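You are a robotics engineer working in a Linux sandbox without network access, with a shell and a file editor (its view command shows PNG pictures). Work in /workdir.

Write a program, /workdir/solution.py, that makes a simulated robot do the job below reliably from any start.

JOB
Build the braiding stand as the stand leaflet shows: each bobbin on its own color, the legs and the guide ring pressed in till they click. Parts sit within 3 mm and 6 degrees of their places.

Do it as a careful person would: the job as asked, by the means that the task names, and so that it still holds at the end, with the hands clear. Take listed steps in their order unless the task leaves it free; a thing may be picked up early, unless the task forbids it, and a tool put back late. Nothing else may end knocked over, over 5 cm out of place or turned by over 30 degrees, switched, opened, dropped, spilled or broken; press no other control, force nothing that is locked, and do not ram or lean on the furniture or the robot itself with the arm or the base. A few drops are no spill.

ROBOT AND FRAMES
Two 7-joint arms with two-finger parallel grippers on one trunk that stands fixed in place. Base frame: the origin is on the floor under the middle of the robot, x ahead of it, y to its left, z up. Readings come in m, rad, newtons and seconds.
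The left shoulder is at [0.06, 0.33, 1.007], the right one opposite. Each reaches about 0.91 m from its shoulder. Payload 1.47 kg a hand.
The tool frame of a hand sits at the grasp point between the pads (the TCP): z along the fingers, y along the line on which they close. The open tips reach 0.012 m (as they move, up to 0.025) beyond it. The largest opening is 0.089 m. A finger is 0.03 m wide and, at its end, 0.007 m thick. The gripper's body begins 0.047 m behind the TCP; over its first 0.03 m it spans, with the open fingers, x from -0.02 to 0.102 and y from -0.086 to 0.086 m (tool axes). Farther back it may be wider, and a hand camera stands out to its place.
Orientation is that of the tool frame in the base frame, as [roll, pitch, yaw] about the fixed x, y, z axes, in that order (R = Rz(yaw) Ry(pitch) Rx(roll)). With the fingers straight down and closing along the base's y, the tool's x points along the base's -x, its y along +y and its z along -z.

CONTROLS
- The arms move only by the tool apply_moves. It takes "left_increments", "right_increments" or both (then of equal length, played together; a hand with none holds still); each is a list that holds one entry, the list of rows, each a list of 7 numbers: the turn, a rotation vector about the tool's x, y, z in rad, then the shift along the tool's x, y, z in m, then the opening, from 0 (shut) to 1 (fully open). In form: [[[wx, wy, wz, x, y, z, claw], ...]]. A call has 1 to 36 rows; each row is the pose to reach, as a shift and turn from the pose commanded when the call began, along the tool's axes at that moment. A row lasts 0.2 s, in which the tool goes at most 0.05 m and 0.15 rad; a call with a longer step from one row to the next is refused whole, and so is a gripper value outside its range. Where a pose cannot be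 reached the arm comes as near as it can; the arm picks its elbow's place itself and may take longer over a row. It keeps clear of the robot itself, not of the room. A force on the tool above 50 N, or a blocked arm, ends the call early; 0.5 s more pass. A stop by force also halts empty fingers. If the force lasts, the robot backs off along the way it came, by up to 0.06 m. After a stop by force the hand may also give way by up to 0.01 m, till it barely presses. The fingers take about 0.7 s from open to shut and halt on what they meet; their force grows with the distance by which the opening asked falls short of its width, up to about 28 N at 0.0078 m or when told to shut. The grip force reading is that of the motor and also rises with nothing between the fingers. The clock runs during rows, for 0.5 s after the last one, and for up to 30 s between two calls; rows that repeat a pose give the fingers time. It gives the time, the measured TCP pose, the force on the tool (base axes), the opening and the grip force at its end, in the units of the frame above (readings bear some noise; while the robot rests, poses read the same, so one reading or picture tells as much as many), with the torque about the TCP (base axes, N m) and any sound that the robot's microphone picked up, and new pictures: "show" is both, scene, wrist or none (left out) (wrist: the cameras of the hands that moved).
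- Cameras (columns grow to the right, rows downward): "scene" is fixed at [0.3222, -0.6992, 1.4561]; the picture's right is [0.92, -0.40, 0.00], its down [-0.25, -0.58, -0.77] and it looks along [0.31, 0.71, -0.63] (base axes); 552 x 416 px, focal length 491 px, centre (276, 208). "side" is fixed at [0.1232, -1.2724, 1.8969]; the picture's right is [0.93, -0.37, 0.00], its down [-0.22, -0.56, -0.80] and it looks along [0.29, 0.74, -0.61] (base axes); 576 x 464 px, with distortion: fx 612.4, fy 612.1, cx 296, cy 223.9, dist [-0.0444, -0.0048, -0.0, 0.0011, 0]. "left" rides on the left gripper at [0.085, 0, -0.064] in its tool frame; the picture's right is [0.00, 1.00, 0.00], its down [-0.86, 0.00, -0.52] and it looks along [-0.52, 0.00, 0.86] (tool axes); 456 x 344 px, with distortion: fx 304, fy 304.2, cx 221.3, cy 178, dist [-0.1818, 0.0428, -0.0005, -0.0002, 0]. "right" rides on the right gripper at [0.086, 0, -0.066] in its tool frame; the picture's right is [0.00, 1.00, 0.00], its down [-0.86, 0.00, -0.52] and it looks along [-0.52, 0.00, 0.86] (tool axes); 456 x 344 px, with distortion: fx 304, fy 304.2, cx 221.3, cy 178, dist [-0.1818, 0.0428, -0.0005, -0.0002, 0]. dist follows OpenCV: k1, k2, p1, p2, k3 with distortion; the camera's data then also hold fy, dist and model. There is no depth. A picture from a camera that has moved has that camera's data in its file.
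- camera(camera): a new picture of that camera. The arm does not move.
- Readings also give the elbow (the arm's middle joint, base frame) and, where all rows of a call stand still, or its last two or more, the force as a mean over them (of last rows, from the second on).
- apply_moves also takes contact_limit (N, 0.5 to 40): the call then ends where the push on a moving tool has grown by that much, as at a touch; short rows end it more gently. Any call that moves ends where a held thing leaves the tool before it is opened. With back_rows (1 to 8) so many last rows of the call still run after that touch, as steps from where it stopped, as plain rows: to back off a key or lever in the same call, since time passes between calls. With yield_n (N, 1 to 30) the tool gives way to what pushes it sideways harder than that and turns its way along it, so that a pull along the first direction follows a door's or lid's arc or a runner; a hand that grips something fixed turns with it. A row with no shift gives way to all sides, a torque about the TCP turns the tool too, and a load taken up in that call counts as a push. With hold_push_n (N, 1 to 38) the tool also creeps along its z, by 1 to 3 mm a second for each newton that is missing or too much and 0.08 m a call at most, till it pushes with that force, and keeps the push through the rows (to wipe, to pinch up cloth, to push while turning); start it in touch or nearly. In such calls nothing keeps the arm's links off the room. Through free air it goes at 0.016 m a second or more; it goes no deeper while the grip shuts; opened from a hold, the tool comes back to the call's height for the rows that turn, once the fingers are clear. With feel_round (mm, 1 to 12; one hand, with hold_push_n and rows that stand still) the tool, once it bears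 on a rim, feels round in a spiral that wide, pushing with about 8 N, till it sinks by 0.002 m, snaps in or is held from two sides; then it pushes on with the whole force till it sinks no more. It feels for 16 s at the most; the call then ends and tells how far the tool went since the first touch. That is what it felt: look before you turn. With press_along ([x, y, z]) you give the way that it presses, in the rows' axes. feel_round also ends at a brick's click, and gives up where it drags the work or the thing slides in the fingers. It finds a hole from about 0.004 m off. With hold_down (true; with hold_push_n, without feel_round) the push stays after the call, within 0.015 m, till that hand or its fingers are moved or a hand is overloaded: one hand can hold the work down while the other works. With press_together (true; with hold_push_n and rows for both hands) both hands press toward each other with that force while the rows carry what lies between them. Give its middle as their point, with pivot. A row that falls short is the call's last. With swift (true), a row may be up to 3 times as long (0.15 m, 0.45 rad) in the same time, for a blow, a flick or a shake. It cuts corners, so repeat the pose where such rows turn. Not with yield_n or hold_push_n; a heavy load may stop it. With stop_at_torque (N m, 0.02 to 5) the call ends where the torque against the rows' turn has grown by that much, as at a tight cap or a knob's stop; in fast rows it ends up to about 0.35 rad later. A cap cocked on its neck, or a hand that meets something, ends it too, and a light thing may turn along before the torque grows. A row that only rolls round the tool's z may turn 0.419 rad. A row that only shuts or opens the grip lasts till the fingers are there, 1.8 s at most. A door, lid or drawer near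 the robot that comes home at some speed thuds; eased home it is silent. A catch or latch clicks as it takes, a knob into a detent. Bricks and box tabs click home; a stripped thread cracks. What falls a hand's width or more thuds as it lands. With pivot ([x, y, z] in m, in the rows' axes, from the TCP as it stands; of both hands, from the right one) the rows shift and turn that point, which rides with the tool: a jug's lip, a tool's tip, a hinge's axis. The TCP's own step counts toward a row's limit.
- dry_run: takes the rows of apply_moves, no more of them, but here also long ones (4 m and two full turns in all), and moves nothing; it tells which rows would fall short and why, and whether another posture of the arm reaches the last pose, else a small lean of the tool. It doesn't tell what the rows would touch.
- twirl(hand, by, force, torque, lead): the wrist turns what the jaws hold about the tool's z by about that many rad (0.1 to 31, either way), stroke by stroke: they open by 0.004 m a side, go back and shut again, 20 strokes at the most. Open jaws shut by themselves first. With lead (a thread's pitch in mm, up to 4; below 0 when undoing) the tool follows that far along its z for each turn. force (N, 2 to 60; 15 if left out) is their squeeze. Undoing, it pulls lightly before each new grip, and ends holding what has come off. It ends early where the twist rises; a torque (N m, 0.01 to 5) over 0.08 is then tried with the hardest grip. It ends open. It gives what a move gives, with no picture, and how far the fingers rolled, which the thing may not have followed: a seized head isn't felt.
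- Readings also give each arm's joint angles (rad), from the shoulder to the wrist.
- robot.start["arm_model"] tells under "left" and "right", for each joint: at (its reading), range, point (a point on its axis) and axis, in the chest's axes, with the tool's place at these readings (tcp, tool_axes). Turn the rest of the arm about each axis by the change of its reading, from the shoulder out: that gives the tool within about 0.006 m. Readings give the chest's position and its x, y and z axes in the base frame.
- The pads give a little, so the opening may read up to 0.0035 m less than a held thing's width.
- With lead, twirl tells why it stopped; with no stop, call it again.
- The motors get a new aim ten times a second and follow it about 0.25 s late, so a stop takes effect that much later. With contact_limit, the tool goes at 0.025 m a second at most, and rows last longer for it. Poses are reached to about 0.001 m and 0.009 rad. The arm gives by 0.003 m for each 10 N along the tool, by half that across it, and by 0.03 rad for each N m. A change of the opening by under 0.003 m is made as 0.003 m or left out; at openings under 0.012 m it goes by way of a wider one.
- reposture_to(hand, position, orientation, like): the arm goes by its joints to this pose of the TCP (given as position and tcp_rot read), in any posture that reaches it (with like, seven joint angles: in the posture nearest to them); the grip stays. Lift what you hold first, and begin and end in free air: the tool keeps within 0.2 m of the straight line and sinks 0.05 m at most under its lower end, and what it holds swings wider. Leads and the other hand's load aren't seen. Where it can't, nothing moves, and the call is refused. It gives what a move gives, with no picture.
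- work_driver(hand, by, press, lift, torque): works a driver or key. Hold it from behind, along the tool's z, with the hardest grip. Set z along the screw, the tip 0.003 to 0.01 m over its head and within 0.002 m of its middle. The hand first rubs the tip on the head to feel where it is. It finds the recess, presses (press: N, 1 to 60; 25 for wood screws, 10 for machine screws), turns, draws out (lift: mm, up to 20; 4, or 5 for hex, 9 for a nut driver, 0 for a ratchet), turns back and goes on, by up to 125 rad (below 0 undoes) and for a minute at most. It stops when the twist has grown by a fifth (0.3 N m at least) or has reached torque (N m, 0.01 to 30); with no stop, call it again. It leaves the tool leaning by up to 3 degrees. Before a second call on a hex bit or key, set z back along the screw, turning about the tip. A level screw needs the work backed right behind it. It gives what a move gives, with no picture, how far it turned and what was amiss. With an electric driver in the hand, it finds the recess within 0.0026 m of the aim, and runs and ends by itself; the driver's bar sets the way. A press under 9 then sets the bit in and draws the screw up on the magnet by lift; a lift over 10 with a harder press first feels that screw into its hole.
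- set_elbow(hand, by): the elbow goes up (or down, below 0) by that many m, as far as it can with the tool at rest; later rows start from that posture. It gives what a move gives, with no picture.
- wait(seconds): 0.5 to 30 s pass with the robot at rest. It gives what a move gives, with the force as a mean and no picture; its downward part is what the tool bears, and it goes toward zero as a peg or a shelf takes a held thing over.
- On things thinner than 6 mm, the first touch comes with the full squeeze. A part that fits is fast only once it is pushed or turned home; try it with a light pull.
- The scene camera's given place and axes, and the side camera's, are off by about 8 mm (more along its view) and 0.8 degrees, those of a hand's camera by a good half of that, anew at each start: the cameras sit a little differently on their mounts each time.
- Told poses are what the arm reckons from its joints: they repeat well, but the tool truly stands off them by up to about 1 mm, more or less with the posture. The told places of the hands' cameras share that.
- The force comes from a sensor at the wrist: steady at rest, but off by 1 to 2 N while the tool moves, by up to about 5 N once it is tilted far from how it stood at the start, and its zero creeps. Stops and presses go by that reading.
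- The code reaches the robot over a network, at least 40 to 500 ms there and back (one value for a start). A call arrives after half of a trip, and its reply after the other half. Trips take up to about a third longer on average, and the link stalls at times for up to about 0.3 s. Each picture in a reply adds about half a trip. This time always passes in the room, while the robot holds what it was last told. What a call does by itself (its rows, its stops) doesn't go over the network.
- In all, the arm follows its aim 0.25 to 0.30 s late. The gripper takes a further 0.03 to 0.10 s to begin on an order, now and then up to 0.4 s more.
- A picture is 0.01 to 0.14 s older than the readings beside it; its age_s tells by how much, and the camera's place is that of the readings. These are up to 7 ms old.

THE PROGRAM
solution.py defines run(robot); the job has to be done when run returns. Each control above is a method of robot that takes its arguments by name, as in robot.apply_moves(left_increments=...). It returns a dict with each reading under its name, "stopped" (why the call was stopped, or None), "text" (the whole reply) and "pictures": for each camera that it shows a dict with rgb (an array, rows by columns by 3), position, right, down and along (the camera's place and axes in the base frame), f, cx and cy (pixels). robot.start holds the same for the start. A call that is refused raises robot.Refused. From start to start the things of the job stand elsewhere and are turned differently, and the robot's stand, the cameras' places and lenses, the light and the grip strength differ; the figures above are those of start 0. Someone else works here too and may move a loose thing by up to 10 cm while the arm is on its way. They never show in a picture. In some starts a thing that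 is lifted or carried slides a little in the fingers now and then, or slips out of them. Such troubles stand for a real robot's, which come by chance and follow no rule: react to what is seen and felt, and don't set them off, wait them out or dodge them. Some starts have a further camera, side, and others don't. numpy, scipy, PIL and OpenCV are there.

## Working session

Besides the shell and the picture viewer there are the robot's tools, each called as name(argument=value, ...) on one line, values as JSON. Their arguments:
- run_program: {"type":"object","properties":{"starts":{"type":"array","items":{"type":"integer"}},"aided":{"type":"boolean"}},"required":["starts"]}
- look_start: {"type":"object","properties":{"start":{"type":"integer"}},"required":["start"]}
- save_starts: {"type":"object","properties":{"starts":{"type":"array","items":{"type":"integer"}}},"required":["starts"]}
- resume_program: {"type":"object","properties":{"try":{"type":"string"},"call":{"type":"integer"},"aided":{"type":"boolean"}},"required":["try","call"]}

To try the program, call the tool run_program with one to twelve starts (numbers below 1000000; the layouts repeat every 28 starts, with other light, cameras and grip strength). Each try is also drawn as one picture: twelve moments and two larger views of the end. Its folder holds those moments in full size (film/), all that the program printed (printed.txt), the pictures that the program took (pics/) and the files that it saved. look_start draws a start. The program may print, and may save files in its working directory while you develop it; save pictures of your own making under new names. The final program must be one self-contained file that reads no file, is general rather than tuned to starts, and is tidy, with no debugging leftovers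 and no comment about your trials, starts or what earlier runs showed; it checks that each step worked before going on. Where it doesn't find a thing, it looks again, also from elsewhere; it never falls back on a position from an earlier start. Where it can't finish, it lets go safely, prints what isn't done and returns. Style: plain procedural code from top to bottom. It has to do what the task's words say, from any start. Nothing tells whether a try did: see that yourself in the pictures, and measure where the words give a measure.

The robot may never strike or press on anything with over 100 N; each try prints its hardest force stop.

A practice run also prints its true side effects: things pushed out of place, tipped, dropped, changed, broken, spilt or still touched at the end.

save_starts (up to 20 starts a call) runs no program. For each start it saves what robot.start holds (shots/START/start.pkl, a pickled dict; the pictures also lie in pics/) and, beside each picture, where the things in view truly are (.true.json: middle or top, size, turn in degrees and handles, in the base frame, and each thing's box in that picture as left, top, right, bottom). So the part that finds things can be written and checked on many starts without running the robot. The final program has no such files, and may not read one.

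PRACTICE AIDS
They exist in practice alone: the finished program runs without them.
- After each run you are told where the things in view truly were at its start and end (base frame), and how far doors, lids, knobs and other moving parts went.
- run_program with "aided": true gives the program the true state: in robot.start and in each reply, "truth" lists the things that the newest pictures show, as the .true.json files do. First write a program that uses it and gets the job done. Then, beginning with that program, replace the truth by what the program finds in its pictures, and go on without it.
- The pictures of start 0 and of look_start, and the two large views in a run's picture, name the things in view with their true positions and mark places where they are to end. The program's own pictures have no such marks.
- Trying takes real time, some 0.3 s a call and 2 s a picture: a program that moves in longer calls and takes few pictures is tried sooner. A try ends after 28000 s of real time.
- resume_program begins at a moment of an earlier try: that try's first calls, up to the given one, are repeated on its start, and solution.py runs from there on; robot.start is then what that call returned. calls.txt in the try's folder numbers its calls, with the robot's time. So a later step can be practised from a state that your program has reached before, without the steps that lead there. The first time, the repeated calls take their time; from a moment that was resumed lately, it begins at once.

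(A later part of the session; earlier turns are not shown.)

```bash
cd /workdir; grep -n -v "feel_to\|bear_down\|set_fingers\|align" runs/016_start3/log.txt | cut -c1-210 | head -130
```

```text
3:  86.9   judge take_stock leg 1 0.74 [ 0.2 -0.9  0. ]
4:  86.9   judge take_stock leg 2 0.74 [-0.  -0.7 -0.3]
5:  86.9   judge take_stock leg 3 0.71 [ 0.1 -0.9 -0.7]
6:  86.9   judge take_stock leg 4 0.68 [-0.4 -0.8 -0.3]
7:  86.9   judge take_stock top 0.89 [-0.1  0.1 -0.6]
8:  86.9 STOCK 26s [0.7401 0.065  0.7717] [0.7406 0.0652 0.7701] {'leg 1': ([0.611, 0.234, 0.822], 0.0), 'leg 2': ([0.67, 0.234, 0.822], 0.1), 'leg 3': ([0.731, 0.234, 0.821], 0.0), 'leg 4': ([0.79, 0.234, 0.82
9:  86.9   plan left 1.31 pick tilt 10 turn 0.5 place tilt 10 turn 0.0 grasp [ 0.   0.  22.9] 0.4s
10:  86.9   plan right 1.91 pick tilt 20 turn 1.1 place tilt 20 turn -0.0 grasp [-7.   0.  22.9] 0.3s
11:  86.9 CHOOSE large weight left seat 0.7s
12: 118.3   plan left 1.31 pick tilt 10 turn 0.5 place tilt 10 turn 0.0 grasp [-0.  -0.  22.9] 0.4s
14: 126.1   judge look_again large weight 0.86 [-0.5 -0.5 -1.2]
15: 126.1   search 0.85 (array([-0.5, -0.4, -1.2]), 0.0)
16: 126.1   search 0.84 (array([0.2, 0.3, 0.8]), 0.2)
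17: 126.1   look True [ 0.5754 -0.0359  0.7539] 0.2 truth large counterweight err [-0.6  0.1 -1.1] tilt 0 0.3s
18: 126.1   plan left 1.38 pick tilt 10 turn 0.5 place tilt 10 turn 0.0 grasp [-7.  -0.  22.9] 0.4s
22: 144.3     move l [0.7442 0.0635 0.8513] lag [ 1.2 -0.4  3.8] F [ 0.6 -0.5  0.3] op 0.0396   [0.278, 0.958, 0.176, 0.997, -0.168, 1.021, 0.091]
23: 145.6     move l [0.742  0.0641 0.843 ] lag [-1.   0.2 -4.5] F [ 0.3  0.1 -1.6] op 0.0396   [0.281, 0.958, 0.171, 1.014, -0.175, 1.009, 0.096]
25: 146.8   in hand 0.77 [ -1.3  -0.3  -0.1  -0.1 -16.4] alt 0.79 [ -1.1  -0.3  -0.1   0.1 -25.8]  truth large counterweight err [-1.7  0.3 -1.4] tilt 0
38: 167.8   lowered True [-0.8 -0.  -2.2]
40: 170.6   judge in_seat large weight 0.79 [ 0.7  0.4 -1.8]
41: 170.6   plan left 2.25 pick tilt 30 turn 0.2 place tilt 30 turn 0.8 grasp [-7.   0.  23.8] 0.2s
42: 170.6   plan right 1.94 pick tilt 20 turn -1.0 place tilt 20 turn -0.0 grasp [-7.   0.  23.8] 0.3s
43: 170.6 CHOOSE small weight right seat 0.6s
44: 177.4   plan right 1.97 pick tilt 20 turn -1.0 place tilt 20 turn -0.0 grasp [-7.   0.  23.8] 0.3s
46: 187.7   judge look_again small weight 0.76 [-1.   0.4 -1.1]
47: 187.7   search 0.78 (array([-1.1,  0.4, -1.9]), 0.0)
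48: 187.7   search 0.80 (array([ 0.8, -0.2,  1.4]), 0.1)
49: 187.7   look True [ 0.6525 -0.208   0.7529] 0.1 truth small counterweight err [ 0.5  0.  -2.1] tilt 0 0.2s
50: 187.7   plan right 2.01 pick tilt 20 turn -1.1 place tilt 20 turn -0.0 grasp [-7.   0.  23.8] 0.3s
54: 206.8     move r [0.7405 0.0636 0.849 ] lag [ 0.8 -1.1  2.8] F [ 0.  -0.5  0.8] op 0.0277   [0.183, 1.227, 0.878, 0.812, -0.937, 1.026, 0.311]
56: 208.0   in hand 0.70 [-0.3  0.2  0.3  0.1 -9.4] alt 0.74 [-1.4  0.1  0.1 -0.4 79.2]  truth small counterweight err [-0.2 -0.  -2.2] tilt 0
65: 223.7   lowered True [-0.1  0.3 -1.4]
67: 226.7   judge in_seat small weight 0.63 [-0.4 -0.6 -0.4]
68: 226.7   plan left 3.47 pick tilt 28 turn 1.3 place tilt 60 turn 0.6 grasp [-7.   0.  23.7] 0.3s
69: 226.7   plan right none
70: 226.7 CHOOSE red bobbin left seat 0.4s
71: 239.8   plan left 3.47 pick tilt 28 turn 1.3 place tilt 60 turn 0.6 grasp [-7.   0.  23.7] 0.3s
73: 248.5   judge look_again red bobbin 0.69 [ 0.4 -1.3 -0.6]
74: 248.5   search 0.67 (array([ 0.3, -2.1, -0.2]), 89.6)
75: 248.5   search 0.65 (array([-0.1,  1.9,  0.5]), 88.8)
76: 248.5   look True [0.6934 0.4247 0.7551] 88.8 truth wound bobbin err [ 0.4 -0.3  0.1] tilt 90 1.5s
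77: 248.5   plan left 3.51 pick tilt 29 turn 1.3 place tilt 60 turn 0.6 grasp [-7.   0.  23.7] 0.3s
81: 263.5     move l [0.6911 0.4406 0.9596] lag [-0.8 -1.1 -2.8] F [-0.1  0.  -2.6] op 0.0297   [-0.297, 0.915, -0.126, 0.744, 0.541, 1.735, 1.089]
83: 271.3   in hand 0.47 [ 1.2 -0.6  0.3  1.3 23.8] alt 0.73 [ -2.2  -0.3   6.9   0.  158.9] TAKEN truth wound bobbin err [ 4.4  1.6 -5.8] tilt 1
89: 282.4   lowered False [ 0.9  0.3 15.8]
91: 284.4   in hand 0.74 [-1.5 -0.   0.2  0.1 28.7] alt 0.73 [-1.5 -0.   0.1  0.1  7. ]  truth wound bobbin err [ 4.5  1.  -7.2] tilt 10
97: 295.4   lowered False [ 0.5  0.1 14.4]
99: 296.8   in hand 0.74 [-0.2  0.5  0.4 -0.2  8.4] alt 0.75 [-1.2  0.5  1.5 -0.2  6.7]  truth wound bobbin err [ 3.5  1.  -8.8] tilt 12
105: 307.6   lowered False [ 0.1  0.4 14.5]
106: 308.9 SETBACK it did not go into its seat
110: 325.6     move l [0.6646 0.4955 0.8541] lag [  2.5 -11.9  -8.5] F [ 0.5  0.  -0.4] op 0.0436  stopped in row 2 (left hand): the arm was blocked; the commanded pose is now the measured one [-0.463, 1.103, -
111: 325.6 SETBACK stopped in row 2 (left hand): the arm was blocked; the commanded pose is now the measured one
114: 408.5   judge take_stock leg 1 0.70 [-0.7 -0.1 -0.4]
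115: 408.5   judge take_stock leg 2 0.74 [-0.1 -0.1 -0.2]
116: 408.5   judge take_stock leg 3 0.71 [-0.4 -0.5 -0.5]
117: 408.5   judge take_stock leg 4 0.66 [ 0.3  0.4 -0.3]
118: 408.5   judge take_stock top 0.88 [0.1 0.1 0. ]
119: 408.5 STOCK 24s [0.7402 0.0651 0.7721] [0.7407 0.0652 0.7698] {'leg 1': ([0.61, 0.234, 0.821], 0.0), 'leg 2': ([0.671, 0.234, 0.821], 0.2), 'leg 3': ([0.73, 0.234, 0.82], 0.1), 'leg 4': ([0.791, 0.235, 0.8
120: 408.5   plan left 4.24 pick tilt 29 turn 1.3 place tilt 60 turn 0.6 grasp [-7.   0.  23.7] 0.3s
121: 408.5   plan right none
122: 408.5 CHOOSE red bobbin left seat 0.5s
123: 439.3   plan left 4.24 pick tilt 29 turn 1.3 place tilt 60 turn 0.6 grasp [-7.   0.  23.7] 0.3s
125: 452.3   judge look_again red bobbin 0.70 [ 0.1 -2.1 -0. ]
126: 452.3   search 0.68 (array([ 0.2, -2. ,  0.5]), 89.5)
127: 452.3   search 0.66 (array([0.1, 2. , 0.7]), 89.3)
128: 452.3   look True [0.6952 0.433  0.7563] 89.3 truth wound bobbin err [ 1.2 -0.   1.3] tilt 90 1.4s
129: 452.3   plan left 4.74 pick tilt 29 turn 1.3 place tilt 60 turn 0.6 grasp [-7.   0.  20.2] 0.3s
134: 475.3   in hand 0.55 [ 0.7 -0.6  0.2  0.4 23.5] alt 0.66 [ -2.   -0.4   6.    0.  134.3] TAKEN truth wound bobbin err [ 4.  -0.1 -4.3] tilt 1
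140: 487.8   lowered False [ 0.1  0.3 16.3]
142: 489.0   in hand 0.73 [ 0.4  0.5  0.3 -0.1  7.7] alt 0.81 [-0.5  0.4  1.3  0.1 31.1]  truth wound bobbin err [ 3.7  0.6 -7.3] tilt 8
148: 499.9   lowered False [ 0.   0.5 16.2]
150: 501.3   in hand 0.81 [-0.4 -0.2  0.3  0.  21.4] alt 0.83 [-0.4 -0.2  0.3 -0.  25.9]  truth wound bobbin err [ 3.7  0.7 -6.1] tilt 9
156: 512.8   lowered False [-0.2 -0.1 15.8]
157: 514.8 SETBACK it did not go into its seat
161: 534.2     move l [0.6777 0.4909 0.8318] lag [ 12.7 -17.5 -31.1] F [ 0.4  0.  -0.9] op 0.0436  stopped in row 2 (left hand): the force on the tool passed its limit at 50 N (the readings are from after the s
162: 534.2 SETBACK stopped in row 2 (left hand): the force on the tool passed its limit at 50 N (the readings are from after the stop); the commanded pose is now the measured one
165: 623.6   judge take_stock leg 1 0.69 [-0.1 -0.3 -0.4]
166: 623.6   judge take_stock leg 2 0.75 [ 0.  -0.1 -0.2]
167: 623.6   judge take_stock leg 3 0.70 [0.4 0.3 0.2]
168: 623.6   judge take_stock leg 4 0.68 [-0.1 -0.5 -0.1]
169: 623.6   judge take_stock top 0.87 [ 0.1  0.1 -0.1]
170: 623.6 STOCK 26s [0.7403 0.0651 0.7724] [0.7406 0.0651 0.7704] {'leg 1': ([0.61, 0.234, 0.822], 0.1), 'leg 2': ([0.67, 0.234, 0.822], 0.2), 'leg 3': ([0.731, 0.234, 0.821], 0.1), 'leg 4': ([0.79, 0.234, 0.8
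171: 623.6   plan left none
172: 623.6   plan right none
173: 623.6   plan left 2.46 pick tilt 31 turn 1.3 place tilt 60 turn -2.0 grasp [ 0.  -0.  23.7] 0.7s
174: 623.6   plan left 2.32 pick tilt 31 turn 1.3 place tilt 55 turn -2.1 grasp [ 0.  -0.  23.7] 0.6s
175: 623.6   plan left 3.05 pick tilt 41 turn 1.3 place tilt 43 turn -0.8 grasp [-7.  -0.  23.7] 0.7s
176: 623.6   plan left 1.84 pick tilt 19 turn 1.3 place tilt 54 turn 0.7 grasp [ 0.   0.  23.7] 0.5s
177: 623.6   plan left 1.86 pick tilt 31 turn 1.3 place tilt 47 turn -0.7 grasp [ 0.  -0.  23.7] 0.7s
178: 623.6   plan left 0.38 pick tilt 1 turn 1.3 place tilt 0 turn 0.0 grasp [-0.   0.  23.7] 0.2s
179: 623.6   plan right none
180: 623.6   plan right none
181: 623.6   plan right none
182: 623.6   plan right none
183: 623.6   plan right none
184: 623.6   plan right none
185: 623.6 CHOOSE red bobbin left ('relay', array([ 0.5656, -0.0047,  0.7656]), 0.0) 6.7s
186: 665.2   plan left 2.60 pick tilt 31 turn 1.3 place tilt 60 turn -2.0 grasp [ 0.   0.  23.7] 0.7s
188: 677.1   judge look_again red bobbin 0.72 [ 0.1 -0.2 -0.5]
189: 677.1   search 0.70 (array([ 0.1, -0.3, -0.1]), 89.8)
190: 677.1   search 0.67 (array([-0. ,  0.2, -0.3]), 90.8)
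191: 677.1   look True [0.6987 0.4357 0.7542] 90.8 truth wound bobbin err [ 0.7 -0.3 -0.8] tilt 90 1.3s
192: 677.1   plan left 2.56 pick tilt 31 turn 1.3 place tilt 60 turn -2.0 grasp [ 0.   0.  23.7] 0.7s
198: 708.8   plan left 1.03 pick tilt 20 turn -1.1 place tilt 20 turn -0.0 grasp [ 0.   0.  20.2] 0.8s
199: 708.8   plan right 1.77 pick tilt 40 turn -1.2 place tilt 40 turn -0.3 grasp [ 0.  -0.  23.7] 0.7s
200: 708.8 CHOOSE red bobbin left seat 1.5s
201: 708.8   plan left 1.03 pick tilt 20 turn -1.1 place tilt 20 turn -0.0 grasp [ 0.   0.  20.2] 0.7s
203: 719.5   judge look_again red bobbin 0.78 [ 0.4  1.5 -0.7]
204: 719.5   search 0.79 (array([ 0.4,  1.5, -1.2]), 0.1)
205: 719.5   look True [ 0.566  -0.0032  0.7664] 0.1 truth wound bobbin err [0.  0.8 0.4] tilt 180 0.4s
206: 719.5   plan left 0.94 pick tilt 20 turn -1.1 place tilt 20 turn -0.0 grasp [-0.   0.  21.7] 0.7s
211: 738.9   in hand 0.63 [ 1.7 -1.2  0.5  1.5 -4.3] alt 0.64 [ 0.7 -1.2  1.6  1.6 -2.7]  truth wound bobbin err [-0.2  0.4 -0.7] tilt 180
221: 755.5   lowered True [-0.3  0.4 -1.1]
223: 758.5   judge in_seat red bobbin 0.68 [-0.8 -0.8 -1.1]
224: 758.5   plan left 1.13 pick tilt 20 turn 1.5 place tilt 20 turn -1.9 grasp [ 0.  -0.  20.2] 0.5s
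225: 758.5   plan right none
226: 758.5 CHOOSE green bobbin left seat 0.7s
227: 758.5   plan left 1.13 pick tilt 20 turn 1.5 place tilt 20 turn -1.9 grasp [ 0.  -0.  20.2] 0.5s
229: 771.0   judge look_again green bobbin 0.71 [ 0.6 -1.  -0.3]
230: 771.0   search 0.71 (array([ 0.6, -0.7, -0.1]), 0.0)
231: 771.0   search 0.69 (array([-0.1,  0.6,  0.5]), 0.1)
232: 771.0   look True [0.7238 0.2932 0.7658] 0.1 truth wound bobbin err [ 0.8 -0.8 -0.2] tilt 0 1.8s
233: 771.0   plan left 1.02 pick tilt 20 turn 1.5 place tilt 20 turn -1.9 grasp [-0.   0.  20.2] 0.5s
237: 785.7     move l [0.7238 0.3002 0.8225] lag [  -0.4    0.5 -169.9] F [ 0.  -0.2 -0.5] op 0.0  stopped in row 1 (left hand): the held thing left the tool; the commanded pose is now the measured one [0.112, 
238: 785.7 SETBACK stopped in row 1 (left hand): the held thing left the tool; the commanded pose is now the measured one
242: 865.8   judge take_stock leg 1 0.71 [0.9 0.9 0.3]
243: 865.8   judge take_stock leg 2 0.74 [0.4 0.4 0.5]
244: 865.8   judge take_stock leg 3 0.71 [-0.   0.1  0.5]
245: 865.8   judge take_stock leg 4 0.67 [-0.   0.5  0.4]
246: 865.8   judge take_stock top 0.87 [ 0.1 -0.2 -0.1]
```

View /workdir/runs/016_start3/film.png

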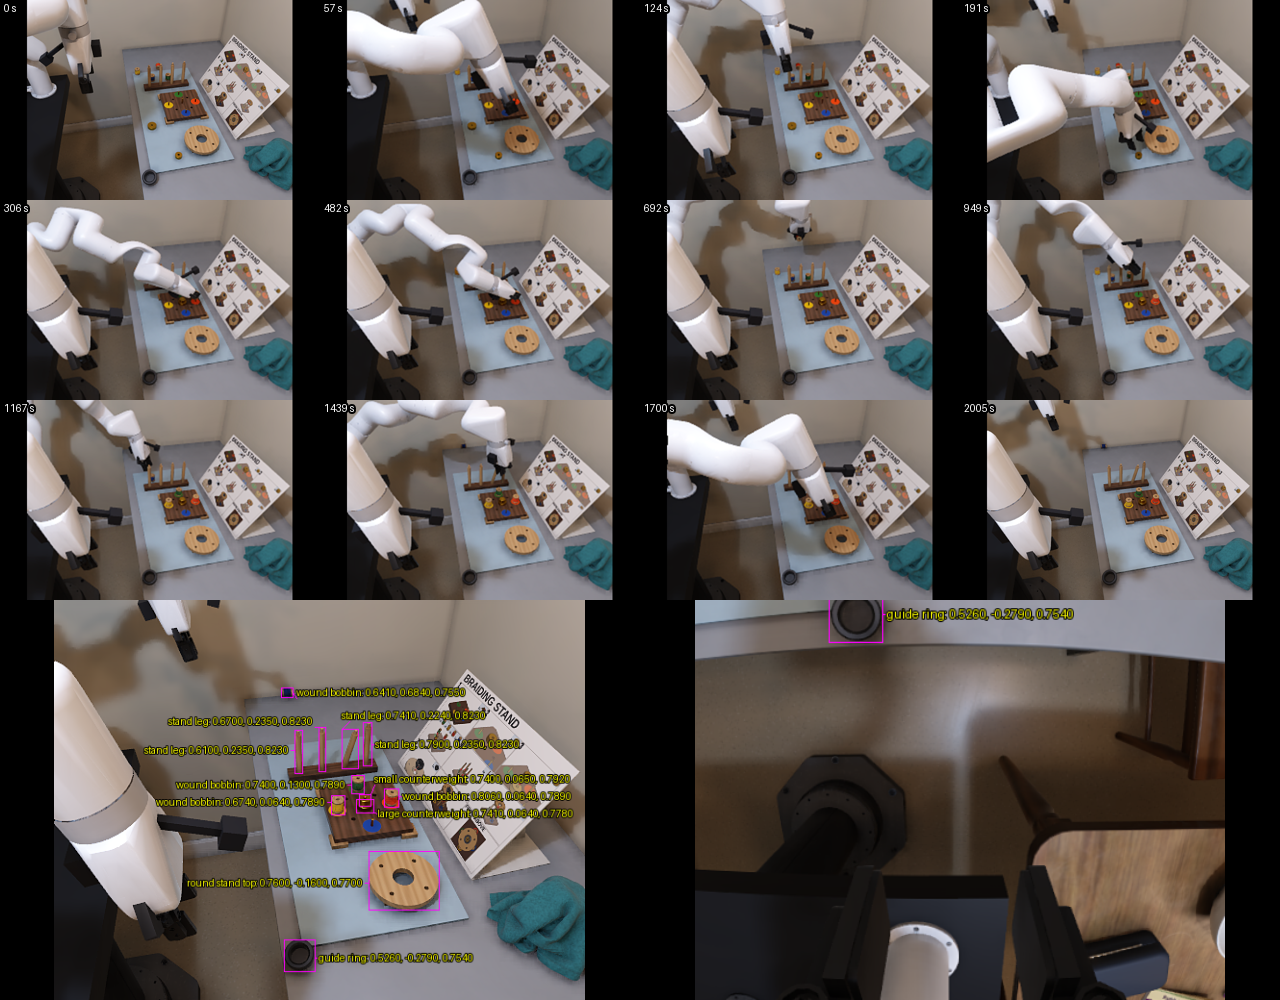

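```bash
cd /workdir; sed -n '78,111p;158,162p;233,238p' runs/016_start3/log.txt | cut -c1-260; echo; sed -n '247,330p' runs/016_start3/log.txt | grep -v "judge take_stock\|align" | cut -c1-230
```

```text
 252.2     set_fingers l [0.6973 0.4704 0.8261] lag [-0.6  0.3  0.7] F [ 0.1  0.2 -0.4] op 0.0439   
 257.7     feel_to l [0.695  0.4423 0.7726] lag [-0.5  0.2  0.1] F [ 0.2  0.1 -0.6] op 0.0439   
 259.6     set_fingers l [0.695  0.4427 0.773 ] lag [-0.4  0.6  0.5] F [ 0.2  0.  -0.6] op 0.0297   
 263.5     move l [0.6911 0.4406 0.9596] lag [-0.8 -1.1 -2.8] F [-0.1  0.  -2.6] op 0.0297   [-0.297, 0.915, -0.126, 0.744, 0.541, 1.735, 1.089]
 271.3   align fit base [ 0.2  1.  -0.   0.   0.   0.6] [0.96]
 271.3   in hand 0.47 [ 1.2 -0.6  0.3  1.3 23.8] alt 0.73 [ -2.2  -0.3   6.9   0.  158.9] TAKEN truth wound bobbin err [ 4.4  1.6 -5.8] tilt 1
 277.0     feel_to l [0.7876 0.0606 0.8324] lag [ 1.1  0.5 -0.3] F [ 0.3 -0.1  0.3] op 0.0297   
 278.4     bear_down l [0.788  0.0605 0.8323] lag [1.2 0.2 3. ] F [-0.5  0.5  3.5] op 0.0297   
 279.8     bear_down l [0.7879 0.0604 0.8322] lag [ 1.5 -0.3  5.2] F [-0.4  0.8  5.5] op 0.0297   
 281.2     bear_down l [0.7881 0.0603 0.8322] lag [ 2.1 -0.9  6.8] F [1.2 0.1 7. ] op 0.0297   
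 282.4     bear_down l [0.7874 0.0603 0.8325] lag [0.6 0.1 0.1] F [ 1.  -0.5  1. ] op 0.0297   
 282.4   lowered False [ 0.9  0.3 15.8]
 284.4   align fit base [1.  0.3 0.  0.  0.  0.9] [0.71]
 284.4   in hand 0.74 [-1.5 -0.   0.2  0.1 28.7] alt 0.73 [-1.5 -0.   0.1  0.1  7. ]  truth wound bobbin err [ 4.5  1.  -7.2] tilt 10
 289.9     feel_to l [0.7892 0.0609 0.8349] lag [0.6 0.2 0.6] F [ 0.4 -0.3  0. ] op 0.0297   
 291.3     bear_down l [0.7894 0.0608 0.8327] lag [0.6 0.  1.7] F [ 0.3 -0.1  1.8] op 0.0297   
 292.7     bear_down l [0.7891 0.0608 0.8326] lag [ 0.5 -0.1  4.4] F [0.9 0.2 5.6] op 0.0297   
 294.2     bear_down l [0.7898 0.0608 0.8324] lag [ 0.9 -0.4  5.8] F [-1.1  0.   7.7] op 0.0297   
 295.4     bear_down l [0.7892 0.0608 0.8327] lag [0.4 0.  0.7] F [ 1.9 -0.4  2.2] op 0.0297   
 295.4   lowered False [ 0.5  0.1 14.4]
 296.8   align fit base [-1.5 -0.2  0.   0.   0.   0.3] [0.7]
 296.8   in hand 0.74 [-0.2  0.5  0.4 -0.2  8.4] alt 0.75 [-1.2  0.5  1.5 -0.2  6.7]  truth wound bobbin err [ 3.5  1.  -8.8] tilt 12
 302.0     feel_to l [0.7869 0.0611 0.8351] lag [-0.   0.1  0.2] F [ 0.3 -0.4 -0.4] op 0.0297   
 303.5     bear_down l [0.7877 0.0616 0.8334] lag [0.8 0.6 2. ] F [ 2.2 -0.4  3. ] op 0.029   
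 304.9     bear_down l [0.7875 0.0615 0.8333] lag [0.6 0.9 4.3] F [0.8 0.7 5.4] op 0.029   
 306.4     bear_down l [0.7875 0.0614 0.8332] lag [0.9 0.8 5.8] F [-0.2  1.2  7.4] op 0.029   
 307.6     bear_down l [0.7869 0.0615 0.8333] lag [-0.   0.5  0.3] F [ 1.8 -0.1  1.8] op 0.029   
 307.6   lowered False [ 0.1  0.4 14.5]
 308.9 SETBACK it did not go into its seat
 319.8     feel_to l [0.6965 0.4544 0.7722] lag [0.8 0.4 1.6] F [ 0.2 -0.2  1.3] op 0.029   
 321.2     set_fingers l [0.696  0.4543 0.7709] lag [ 0.1  0.2 -0.1] F [ 0.4 -0.1  0. ] op 0.0436   
 323.9     set_fingers l [0.6803 0.482  0.8166] lag [ 0.6  0.2 -0.1] F [ 0.4  0.2 -0.6] op 0.0436   
 325.6     move l [0.6646 0.4955 0.8541] lag [  2.5 -11.9  -8.5] F [ 0.5  0.  -0.4] op 0.0436  stopped in row 2 (left hand): the arm was blocked; the commanded pose is now the measured one [-0.463, 1.103, -0.066, 0.75, 0.621, 1.735, 0.899]
 325.6 SETBACK stopped in row 2 (left hand): the arm was blocked; the commanded pose is now the measured one
 527.1     feel_to l [0.7006 0.4575 0.7709] lag [0.3 0.1 2.3] F [ 0.  -0.1  1.9] op 0.0297   
 528.6     set_fingers l [0.7007 0.4573 0.7696] lag [ 0.3 -0.1  0.4] F [ 0.2 -0.1  0.1] op 0.0436   
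 532.8     set_fingers l [0.6822 0.4829 0.8156] lag [-0.1 -0.3 -0.5] F [ 0.6 -0.  -0.4] op 0.0436   
 534.2     move l [0.6777 0.4909 0.8318] lag [ 12.7 -17.5 -31.1] F [ 0.4  0.  -0.9] op 0.0436  stopped in row 2 (left hand): the force on the tool passed its limit at 50 N (the readings are from after the stop); the commanded pose is now the mea [-0.66, 1.176,
 534.2 SETBACK stopped in row 2 (left hand): the force on the tool passed its limit at 50 N (the readings are from after the stop); the commanded pose is now the measured one
 771.0   plan left 1.02 pick tilt 20 turn 1.5 place tilt 20 turn -1.9 grasp [-0.   0.  20.2] 0.5s
 776.0     set_fingers l [0.7258 0.3196 0.8416] lag [ 0.  -0.8  0.4] F [ 0.  -0.1 -0.5] op 0.0436   
 781.3     feel_to l [0.7245 0.2995 0.7845] lag [ 0.2 -0.5 -0.3] F [ 0.1 -0.2 -0.4] op 0.0436   
 783.2     set_fingers l [0.7244 0.2997 0.7844] lag [ 0.  -0.2 -0.3] F [ 0.  -0.2 -0.2] op 0.0297   
 785.7     move l [0.7238 0.3002 0.8225] lag [  -0.4    0.5 -169.9] F [ 0.  -0.2 -0.5] op 0.0  stopped in row 1 (left hand): the held thing left the tool; the commanded pose is now the measured one [0.112, 0.899, -0.291, 1.168, 0.609, 1.227, 1.164]
 785.7 SETBACK stopped in row 1 (left hand): the held thing left the tool; the commanded pose is now the measured one

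 865.8 STOCK 20s [0.74   0.0649 0.7712] [0.7406 0.0652 0.7699] {'leg 1': ([0.611, 0.235, 0.821], 0.1), 'leg 2': ([0.671, 0.235, 0.822], 0.3), 'leg 3': ([0.731, 0.234, 0.821], 0.1), 'leg 4': ([0.79, 0.235, 0.822], 0.3), 'top': ([0.
 865.8   plan left 0.54 pick tilt 10 turn -0.3 place tilt 10 turn -0.2 grasp [ 0.   0.  20.2] 0.5s
 865.8   plan right none
 865.8 CHOOSE green bobbin left seat 0.7s
 892.5   plan left 0.54 pick tilt 10 turn -0.3 place tilt 10 turn -0.2 grasp [-0.   0.  20.2] 0.6s
 894.4     set_fingers l [0.3807 0.3104 1.0905] lag [0.5 0.3 0.3] F [-0.2 -0.4 -0.2] op 0.0439   
 901.3   judge look_again green bobbin 0.73 [-0.7 -0.5 -0.7]
 901.3   search 0.73 (array([-0.8, -0.5, -0.8]), 0.1)
 901.3   search 0.71 (array([0.6, 0. , 1.2]), 0.1)
 901.3   look True [0.7306 0.3107 0.7662] 0.1 truth wound bobbin err [ 0.6 -0.3  0.2] tilt 0 1.4s
 901.3   plan left 0.55 pick tilt 10 turn -0.3 place tilt 10 turn -0.2 grasp [-0.   0.  20.2] 0.5s
 905.2     set_fingers l [0.7186 0.3158 0.8457] lag [ 0.6 -0.1  0.7] F [-0.1 -0.2 -0.1] op 0.0439   
 910.6     feel_to l [0.728  0.3115 0.7864] lag [ 0.6 -0.4  0.3] F [ 0.  -0.3  0.1] op 0.0439   
 912.0     set_fingers l [0.7278 0.3114 0.7864] lag [ 0.3 -0.4  0.2] F [ 0.1 -0.4 -0.1] op 0.0297   
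 913.6     move l [0.7276 0.3112 0.816 ] lag [-0.2 -0.2 -0.4] F [ 0.1 -0.2 -0.3] op 0.0  stopped in row 1 (left hand): the held thing left the tool; the commanded pose is now the measured one [-0.206, 0.745, 0.283, 1.492, -0.18, 0
 913.6 SETBACK stopped in row 1 (left hand): the held thing left the tool; the commanded pose is now the measured one
 915.0     set_fingers l [0.7276 0.3112 0.8162] lag [0.  0.  0.2] F [ 0.1 -0.3 -0.2] op 0.0139   
 999.2 STOCK 22s [0.7403 0.0649 0.7718] [0.7407 0.0651 0.7703] {'leg 1': ([0.611, 0.235, 0.822], 0.1), 'leg 2': ([0.671, 0.235, 0.822], 0.3), 'leg 3': ([0.731, 0.234, 0.822], 0.1), 'leg 4': ([0.79, 0.235, 0.822], 0.5), 'top': ([0.
 999.2   plan left 0.56 pick tilt 10 turn -0.3 place tilt 10 turn -0.2 grasp [ 0.  -0.  20.2] 0.5s
 999.2   plan right none
 999.2 CHOOSE green bobbin left seat 0.7s
1034.4   plan left 0.56 pick tilt 10 turn -0.3 place tilt 10 turn -0.2 grasp [-0.  -0.  20.2] 0.6s
1036.5     set_fingers l [0.3798 0.3107 1.0898] lag [0.  0.5 0. ] F [-0.1 -0.3 -0.4] op 0.0439   
1042.0   judge look_again green bobbin 0.74 [-0.6 -0.5 -0.6]
1042.0   search 0.74 (array([-0.7, -0.5, -0.7]), 0.1)
1042.0   search 0.72 (array([0.4, 0. , 0.9]), 0.1)
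1042.0   look True [0.7353 0.3093 0.7664] 0.1 truth wound bobbin err [ 0.3 -0.7  0.4] tilt 0 1.4s
1042.0   plan left 0.56 pick tilt 10 turn -0.3 place tilt 10 turn -0.2 grasp [ 0.  -0.  20.2] 0.5s
1045.8     set_fingers l [0.723  0.3148 0.8449] lag [ 0.5  0.4 -0.1] F [-0.3 -0.5 -0.3] op 0.0439   
1052.7     feel_to l [0.732  0.3106 0.7861] lag [-0.   0.2 -0.2] F [ 0.2 -0.2 -0.2] op 0.0439   
1054.1     set_fingers l [0.7318 0.3104 0.7861] lag [-0.2 -0.1 -0.2] F [ 0.1 -0.4  0.1] op 0.03   
1063.7   in hand 0.61 [-0.4 -0.9  0.4  0.1 -7.4] alt 0.61 [ -0.4  -0.9   0.4   0.1 -10. ]  truth wound bobbin err [-0.7 -0.5  0.4] tilt 0
1069.0     feel_to l [0.7368 0.1311 0.8265] lag [ 0.4 -0.3  0.4] F [ 0.1 -0.4 -0.6] op 0.0297   
1070.5     bear_down l [0.7364 0.1312 0.8228] lag [-0.1 -0.2  0. ] F [ 0.3 -0.4 -0.6] op 0.0297   
1071.9     bear_down l [0.7366 0.1311 0.8193] lag [-0.2 -0.3  0. ] F [ 0.3 -0.2 -0.9] op 0.0297   
1073.3     bear_down l [0.7368 0.1312 0.8159] lag [-0.2 -0.2  0.1] F [ 0.2 -0.5 -0.5] op 0.0297   
1074.7     bear_down l [0.7369 0.1312 0.8125] lag [-0.1 -0.2  0.1] F [-0.1 -0.5 -0.5] op 0.0297   
1076.1     bear_down l [0.737  0.1311 0.8097] lag [ 0.2 -0.2  0.8] F [ 0.1 -0.4 -0.8] op 0.0297   
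1077.5     bear_down l [0.737  0.131  0.8096] lag [ 0.4 -0.3  4.2] F [-2.3  0.3  3.6] op 0.0297   
1079.0     bear_down l [0.737  0.1311 0.8096] lag [ 1.2 -0.5  6.2] F [-2.   0.3  6.6] op 0.0297   
1080.2     bear_down l [0.7362 0.1313 0.8092] lag [-0.3 -0.1 -0.1] F [-0.2 -0.5  0.2] op 0.0297   
1080.2   lowered True [-0.2 -0.2 -0.9]
1081.6     set_fingers l [0.7364 0.1312 0.8092] lag [-0.1 -0.2 -0.1] F [-0.  -0.4  0. ] op 0.0436   
1083.0   judge in_seat green bobbin 0.63 [ 0.3 -0.8  0.1]
1083.0   plan left 0.36 pick tilt 0 turn -0.4 place tilt 0 turn -0.0 grasp [-0.  -0.  20.2] 1.1s
1083.0   plan right 2.98 pick tilt 50 turn -0.1 place tilt 50 turn -1.1 grasp [-0.   0.  23.7] 0.4s
1083.0 CHOOSE yellow bobbin left seat 1.5s
1083.0   plan left 0.36 pick tilt 0 turn -0.4 place tilt 0 turn -0.0 grasp [-0.  -0.  20.2] 1.1s
1087.5     set_fingers l [0.7272 0.1365 0.8683] lag [ 0.3 -0.1  0.2] F [ 0.2 -0.6 -0.2] op 0.0436   
1095.0   judge look_again yellow bobbin 0.75 [-0.7 -0.6 -1.2]
1095.0   search 0.75 (array([-0.8, -0.6, -1.4]), 0.1)
1095.0   search 0.70 (array([0.7, 0.1, 1.3]), 0.2)
1095.0   look True [0.5636 0.3805 0.766 ] 0.2 truth wound bobbin err [ 0.6 -0.5 -0. ] tilt 0 3.7s
1095.0   plan left 0.36 pick tilt 0 turn -0.3 place tilt 0 turn -0.0 grasp [ 0.   0.  20.2] 1.1s
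1102.6     set_fingers l [0.5633 0.3814 0.8464] lag [-0.5  0.4 -0.1] F [ 0.2 -0.2 -0.4] op 0.0436   
1108.3     feel_to l [0.5638 0.3802 0.7861] lag [ 0.2 -0.3 -0. ] F [-0.1 -0.1 -0.4] op 0.0436   
1109.7     set_fingers l [0.5636 0.3802 0.7864] lag [-0.  -0.2  0.3] F [-0.1 -0.4 -0. ] op 0.03   
1118.4   in hand 0.55 [-1.4 -0.7 -0.   0.7  6.9] alt 0.54 [-1.4 -0.7 -0.   0.2 13.9]  truth wound bobbin err [-1.7  0.1 -0.9] tilt 0
1124.7     feel_to l [0.675  0.0632 0.8302] lag [ 0.1 -0.1  3.6] F [-0.7  0.2 -0.6] op 0.0297  touch 
1127.8     feel_to l [0.6745 0.0634 0.83  ] lag [ 0.1 -0.4  5.4] F [-0.5 -0.1 -0.5] op 0.0297  touch 
1130.9     feel_to l [0.6752 0.0626 0.8307] lag [0.2 0.4 6.1] F [-0.1  0.  -0.4] op 0.0297  touch 
1134.0     feel_to l [0.6754 0.064  0.8304] lag [-0.3 -0.3  5.7] F [ 0.  -0.4 -0.5] op 0.0297  touch 
1137.0     feel_to l [0.6735 0.0634 0.8245] lag [ 0.   0.4 -0.1] F [ 0.2 -0.5 -0.5] op 0.0297   
1138.4     bear_down l [0.6736 0.0631 0.8212] lag [-0.1  0.   0. ] F [ 0.1  0.3 -0.9] op 0.0297   
1139.8     bear_down l [0.6734 0.0632 0.8177] lag [-0.3 -0.2  0. ] F [ 0.3  0.  -0.9] op 0.0297   
1141.3     bear_down l [0.6738 0.0632 0.8143] lag [-0.2 -0.5  0.1] F [ 0.5 -0.3 -0.6] op 0.0297   
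1142.7     bear_down l [0.6738 0.0642 0.8106] lag [-0.3  0.4 -0.1] F [ 0.1 -0.6 -0.6] op 0.0297   
1144.1     bear_down l [0.674  0.0635 0.8092] lag [-0.   0.3  2. ] F [-1.9  1.1  3.3] op 0.0297   
1145.5     bear_down l [0.6739 0.0635 0.8092] lag [ 0.7 -0.   4.1] F [-0.3  0.7  5. ] op 0.0297   
1146.9     bear_down l [0.6739 0.0635 0.8092] lag [ 0.9 -0.2  5.7] F [-1.5  1.2  7.7] op 0.0297   
1148.2     bear_down l [0.6731 0.0636 0.8094] lag [-0.4  0.5  0.1] F [ 0.5 -0.1  0.3] op 0.0297   
1148.2   lowered True [-1.7  0.3 -1.2]
1149.6     set_fingers l [0.6741 0.0633 0.8094] lag [0.6 0.2 0.1] F [ 0.  0. -0.] op 0.0436   
1151.0   judge in_seat yellow bobbin 0.56 [ 0.1 -0.6 -0.7]
1151.0   plan left 0.88 pick tilt 20 turn -0.5 place tilt 20 turn -0.1 grasp [ 0.   0.  21.7] 0.6s
```

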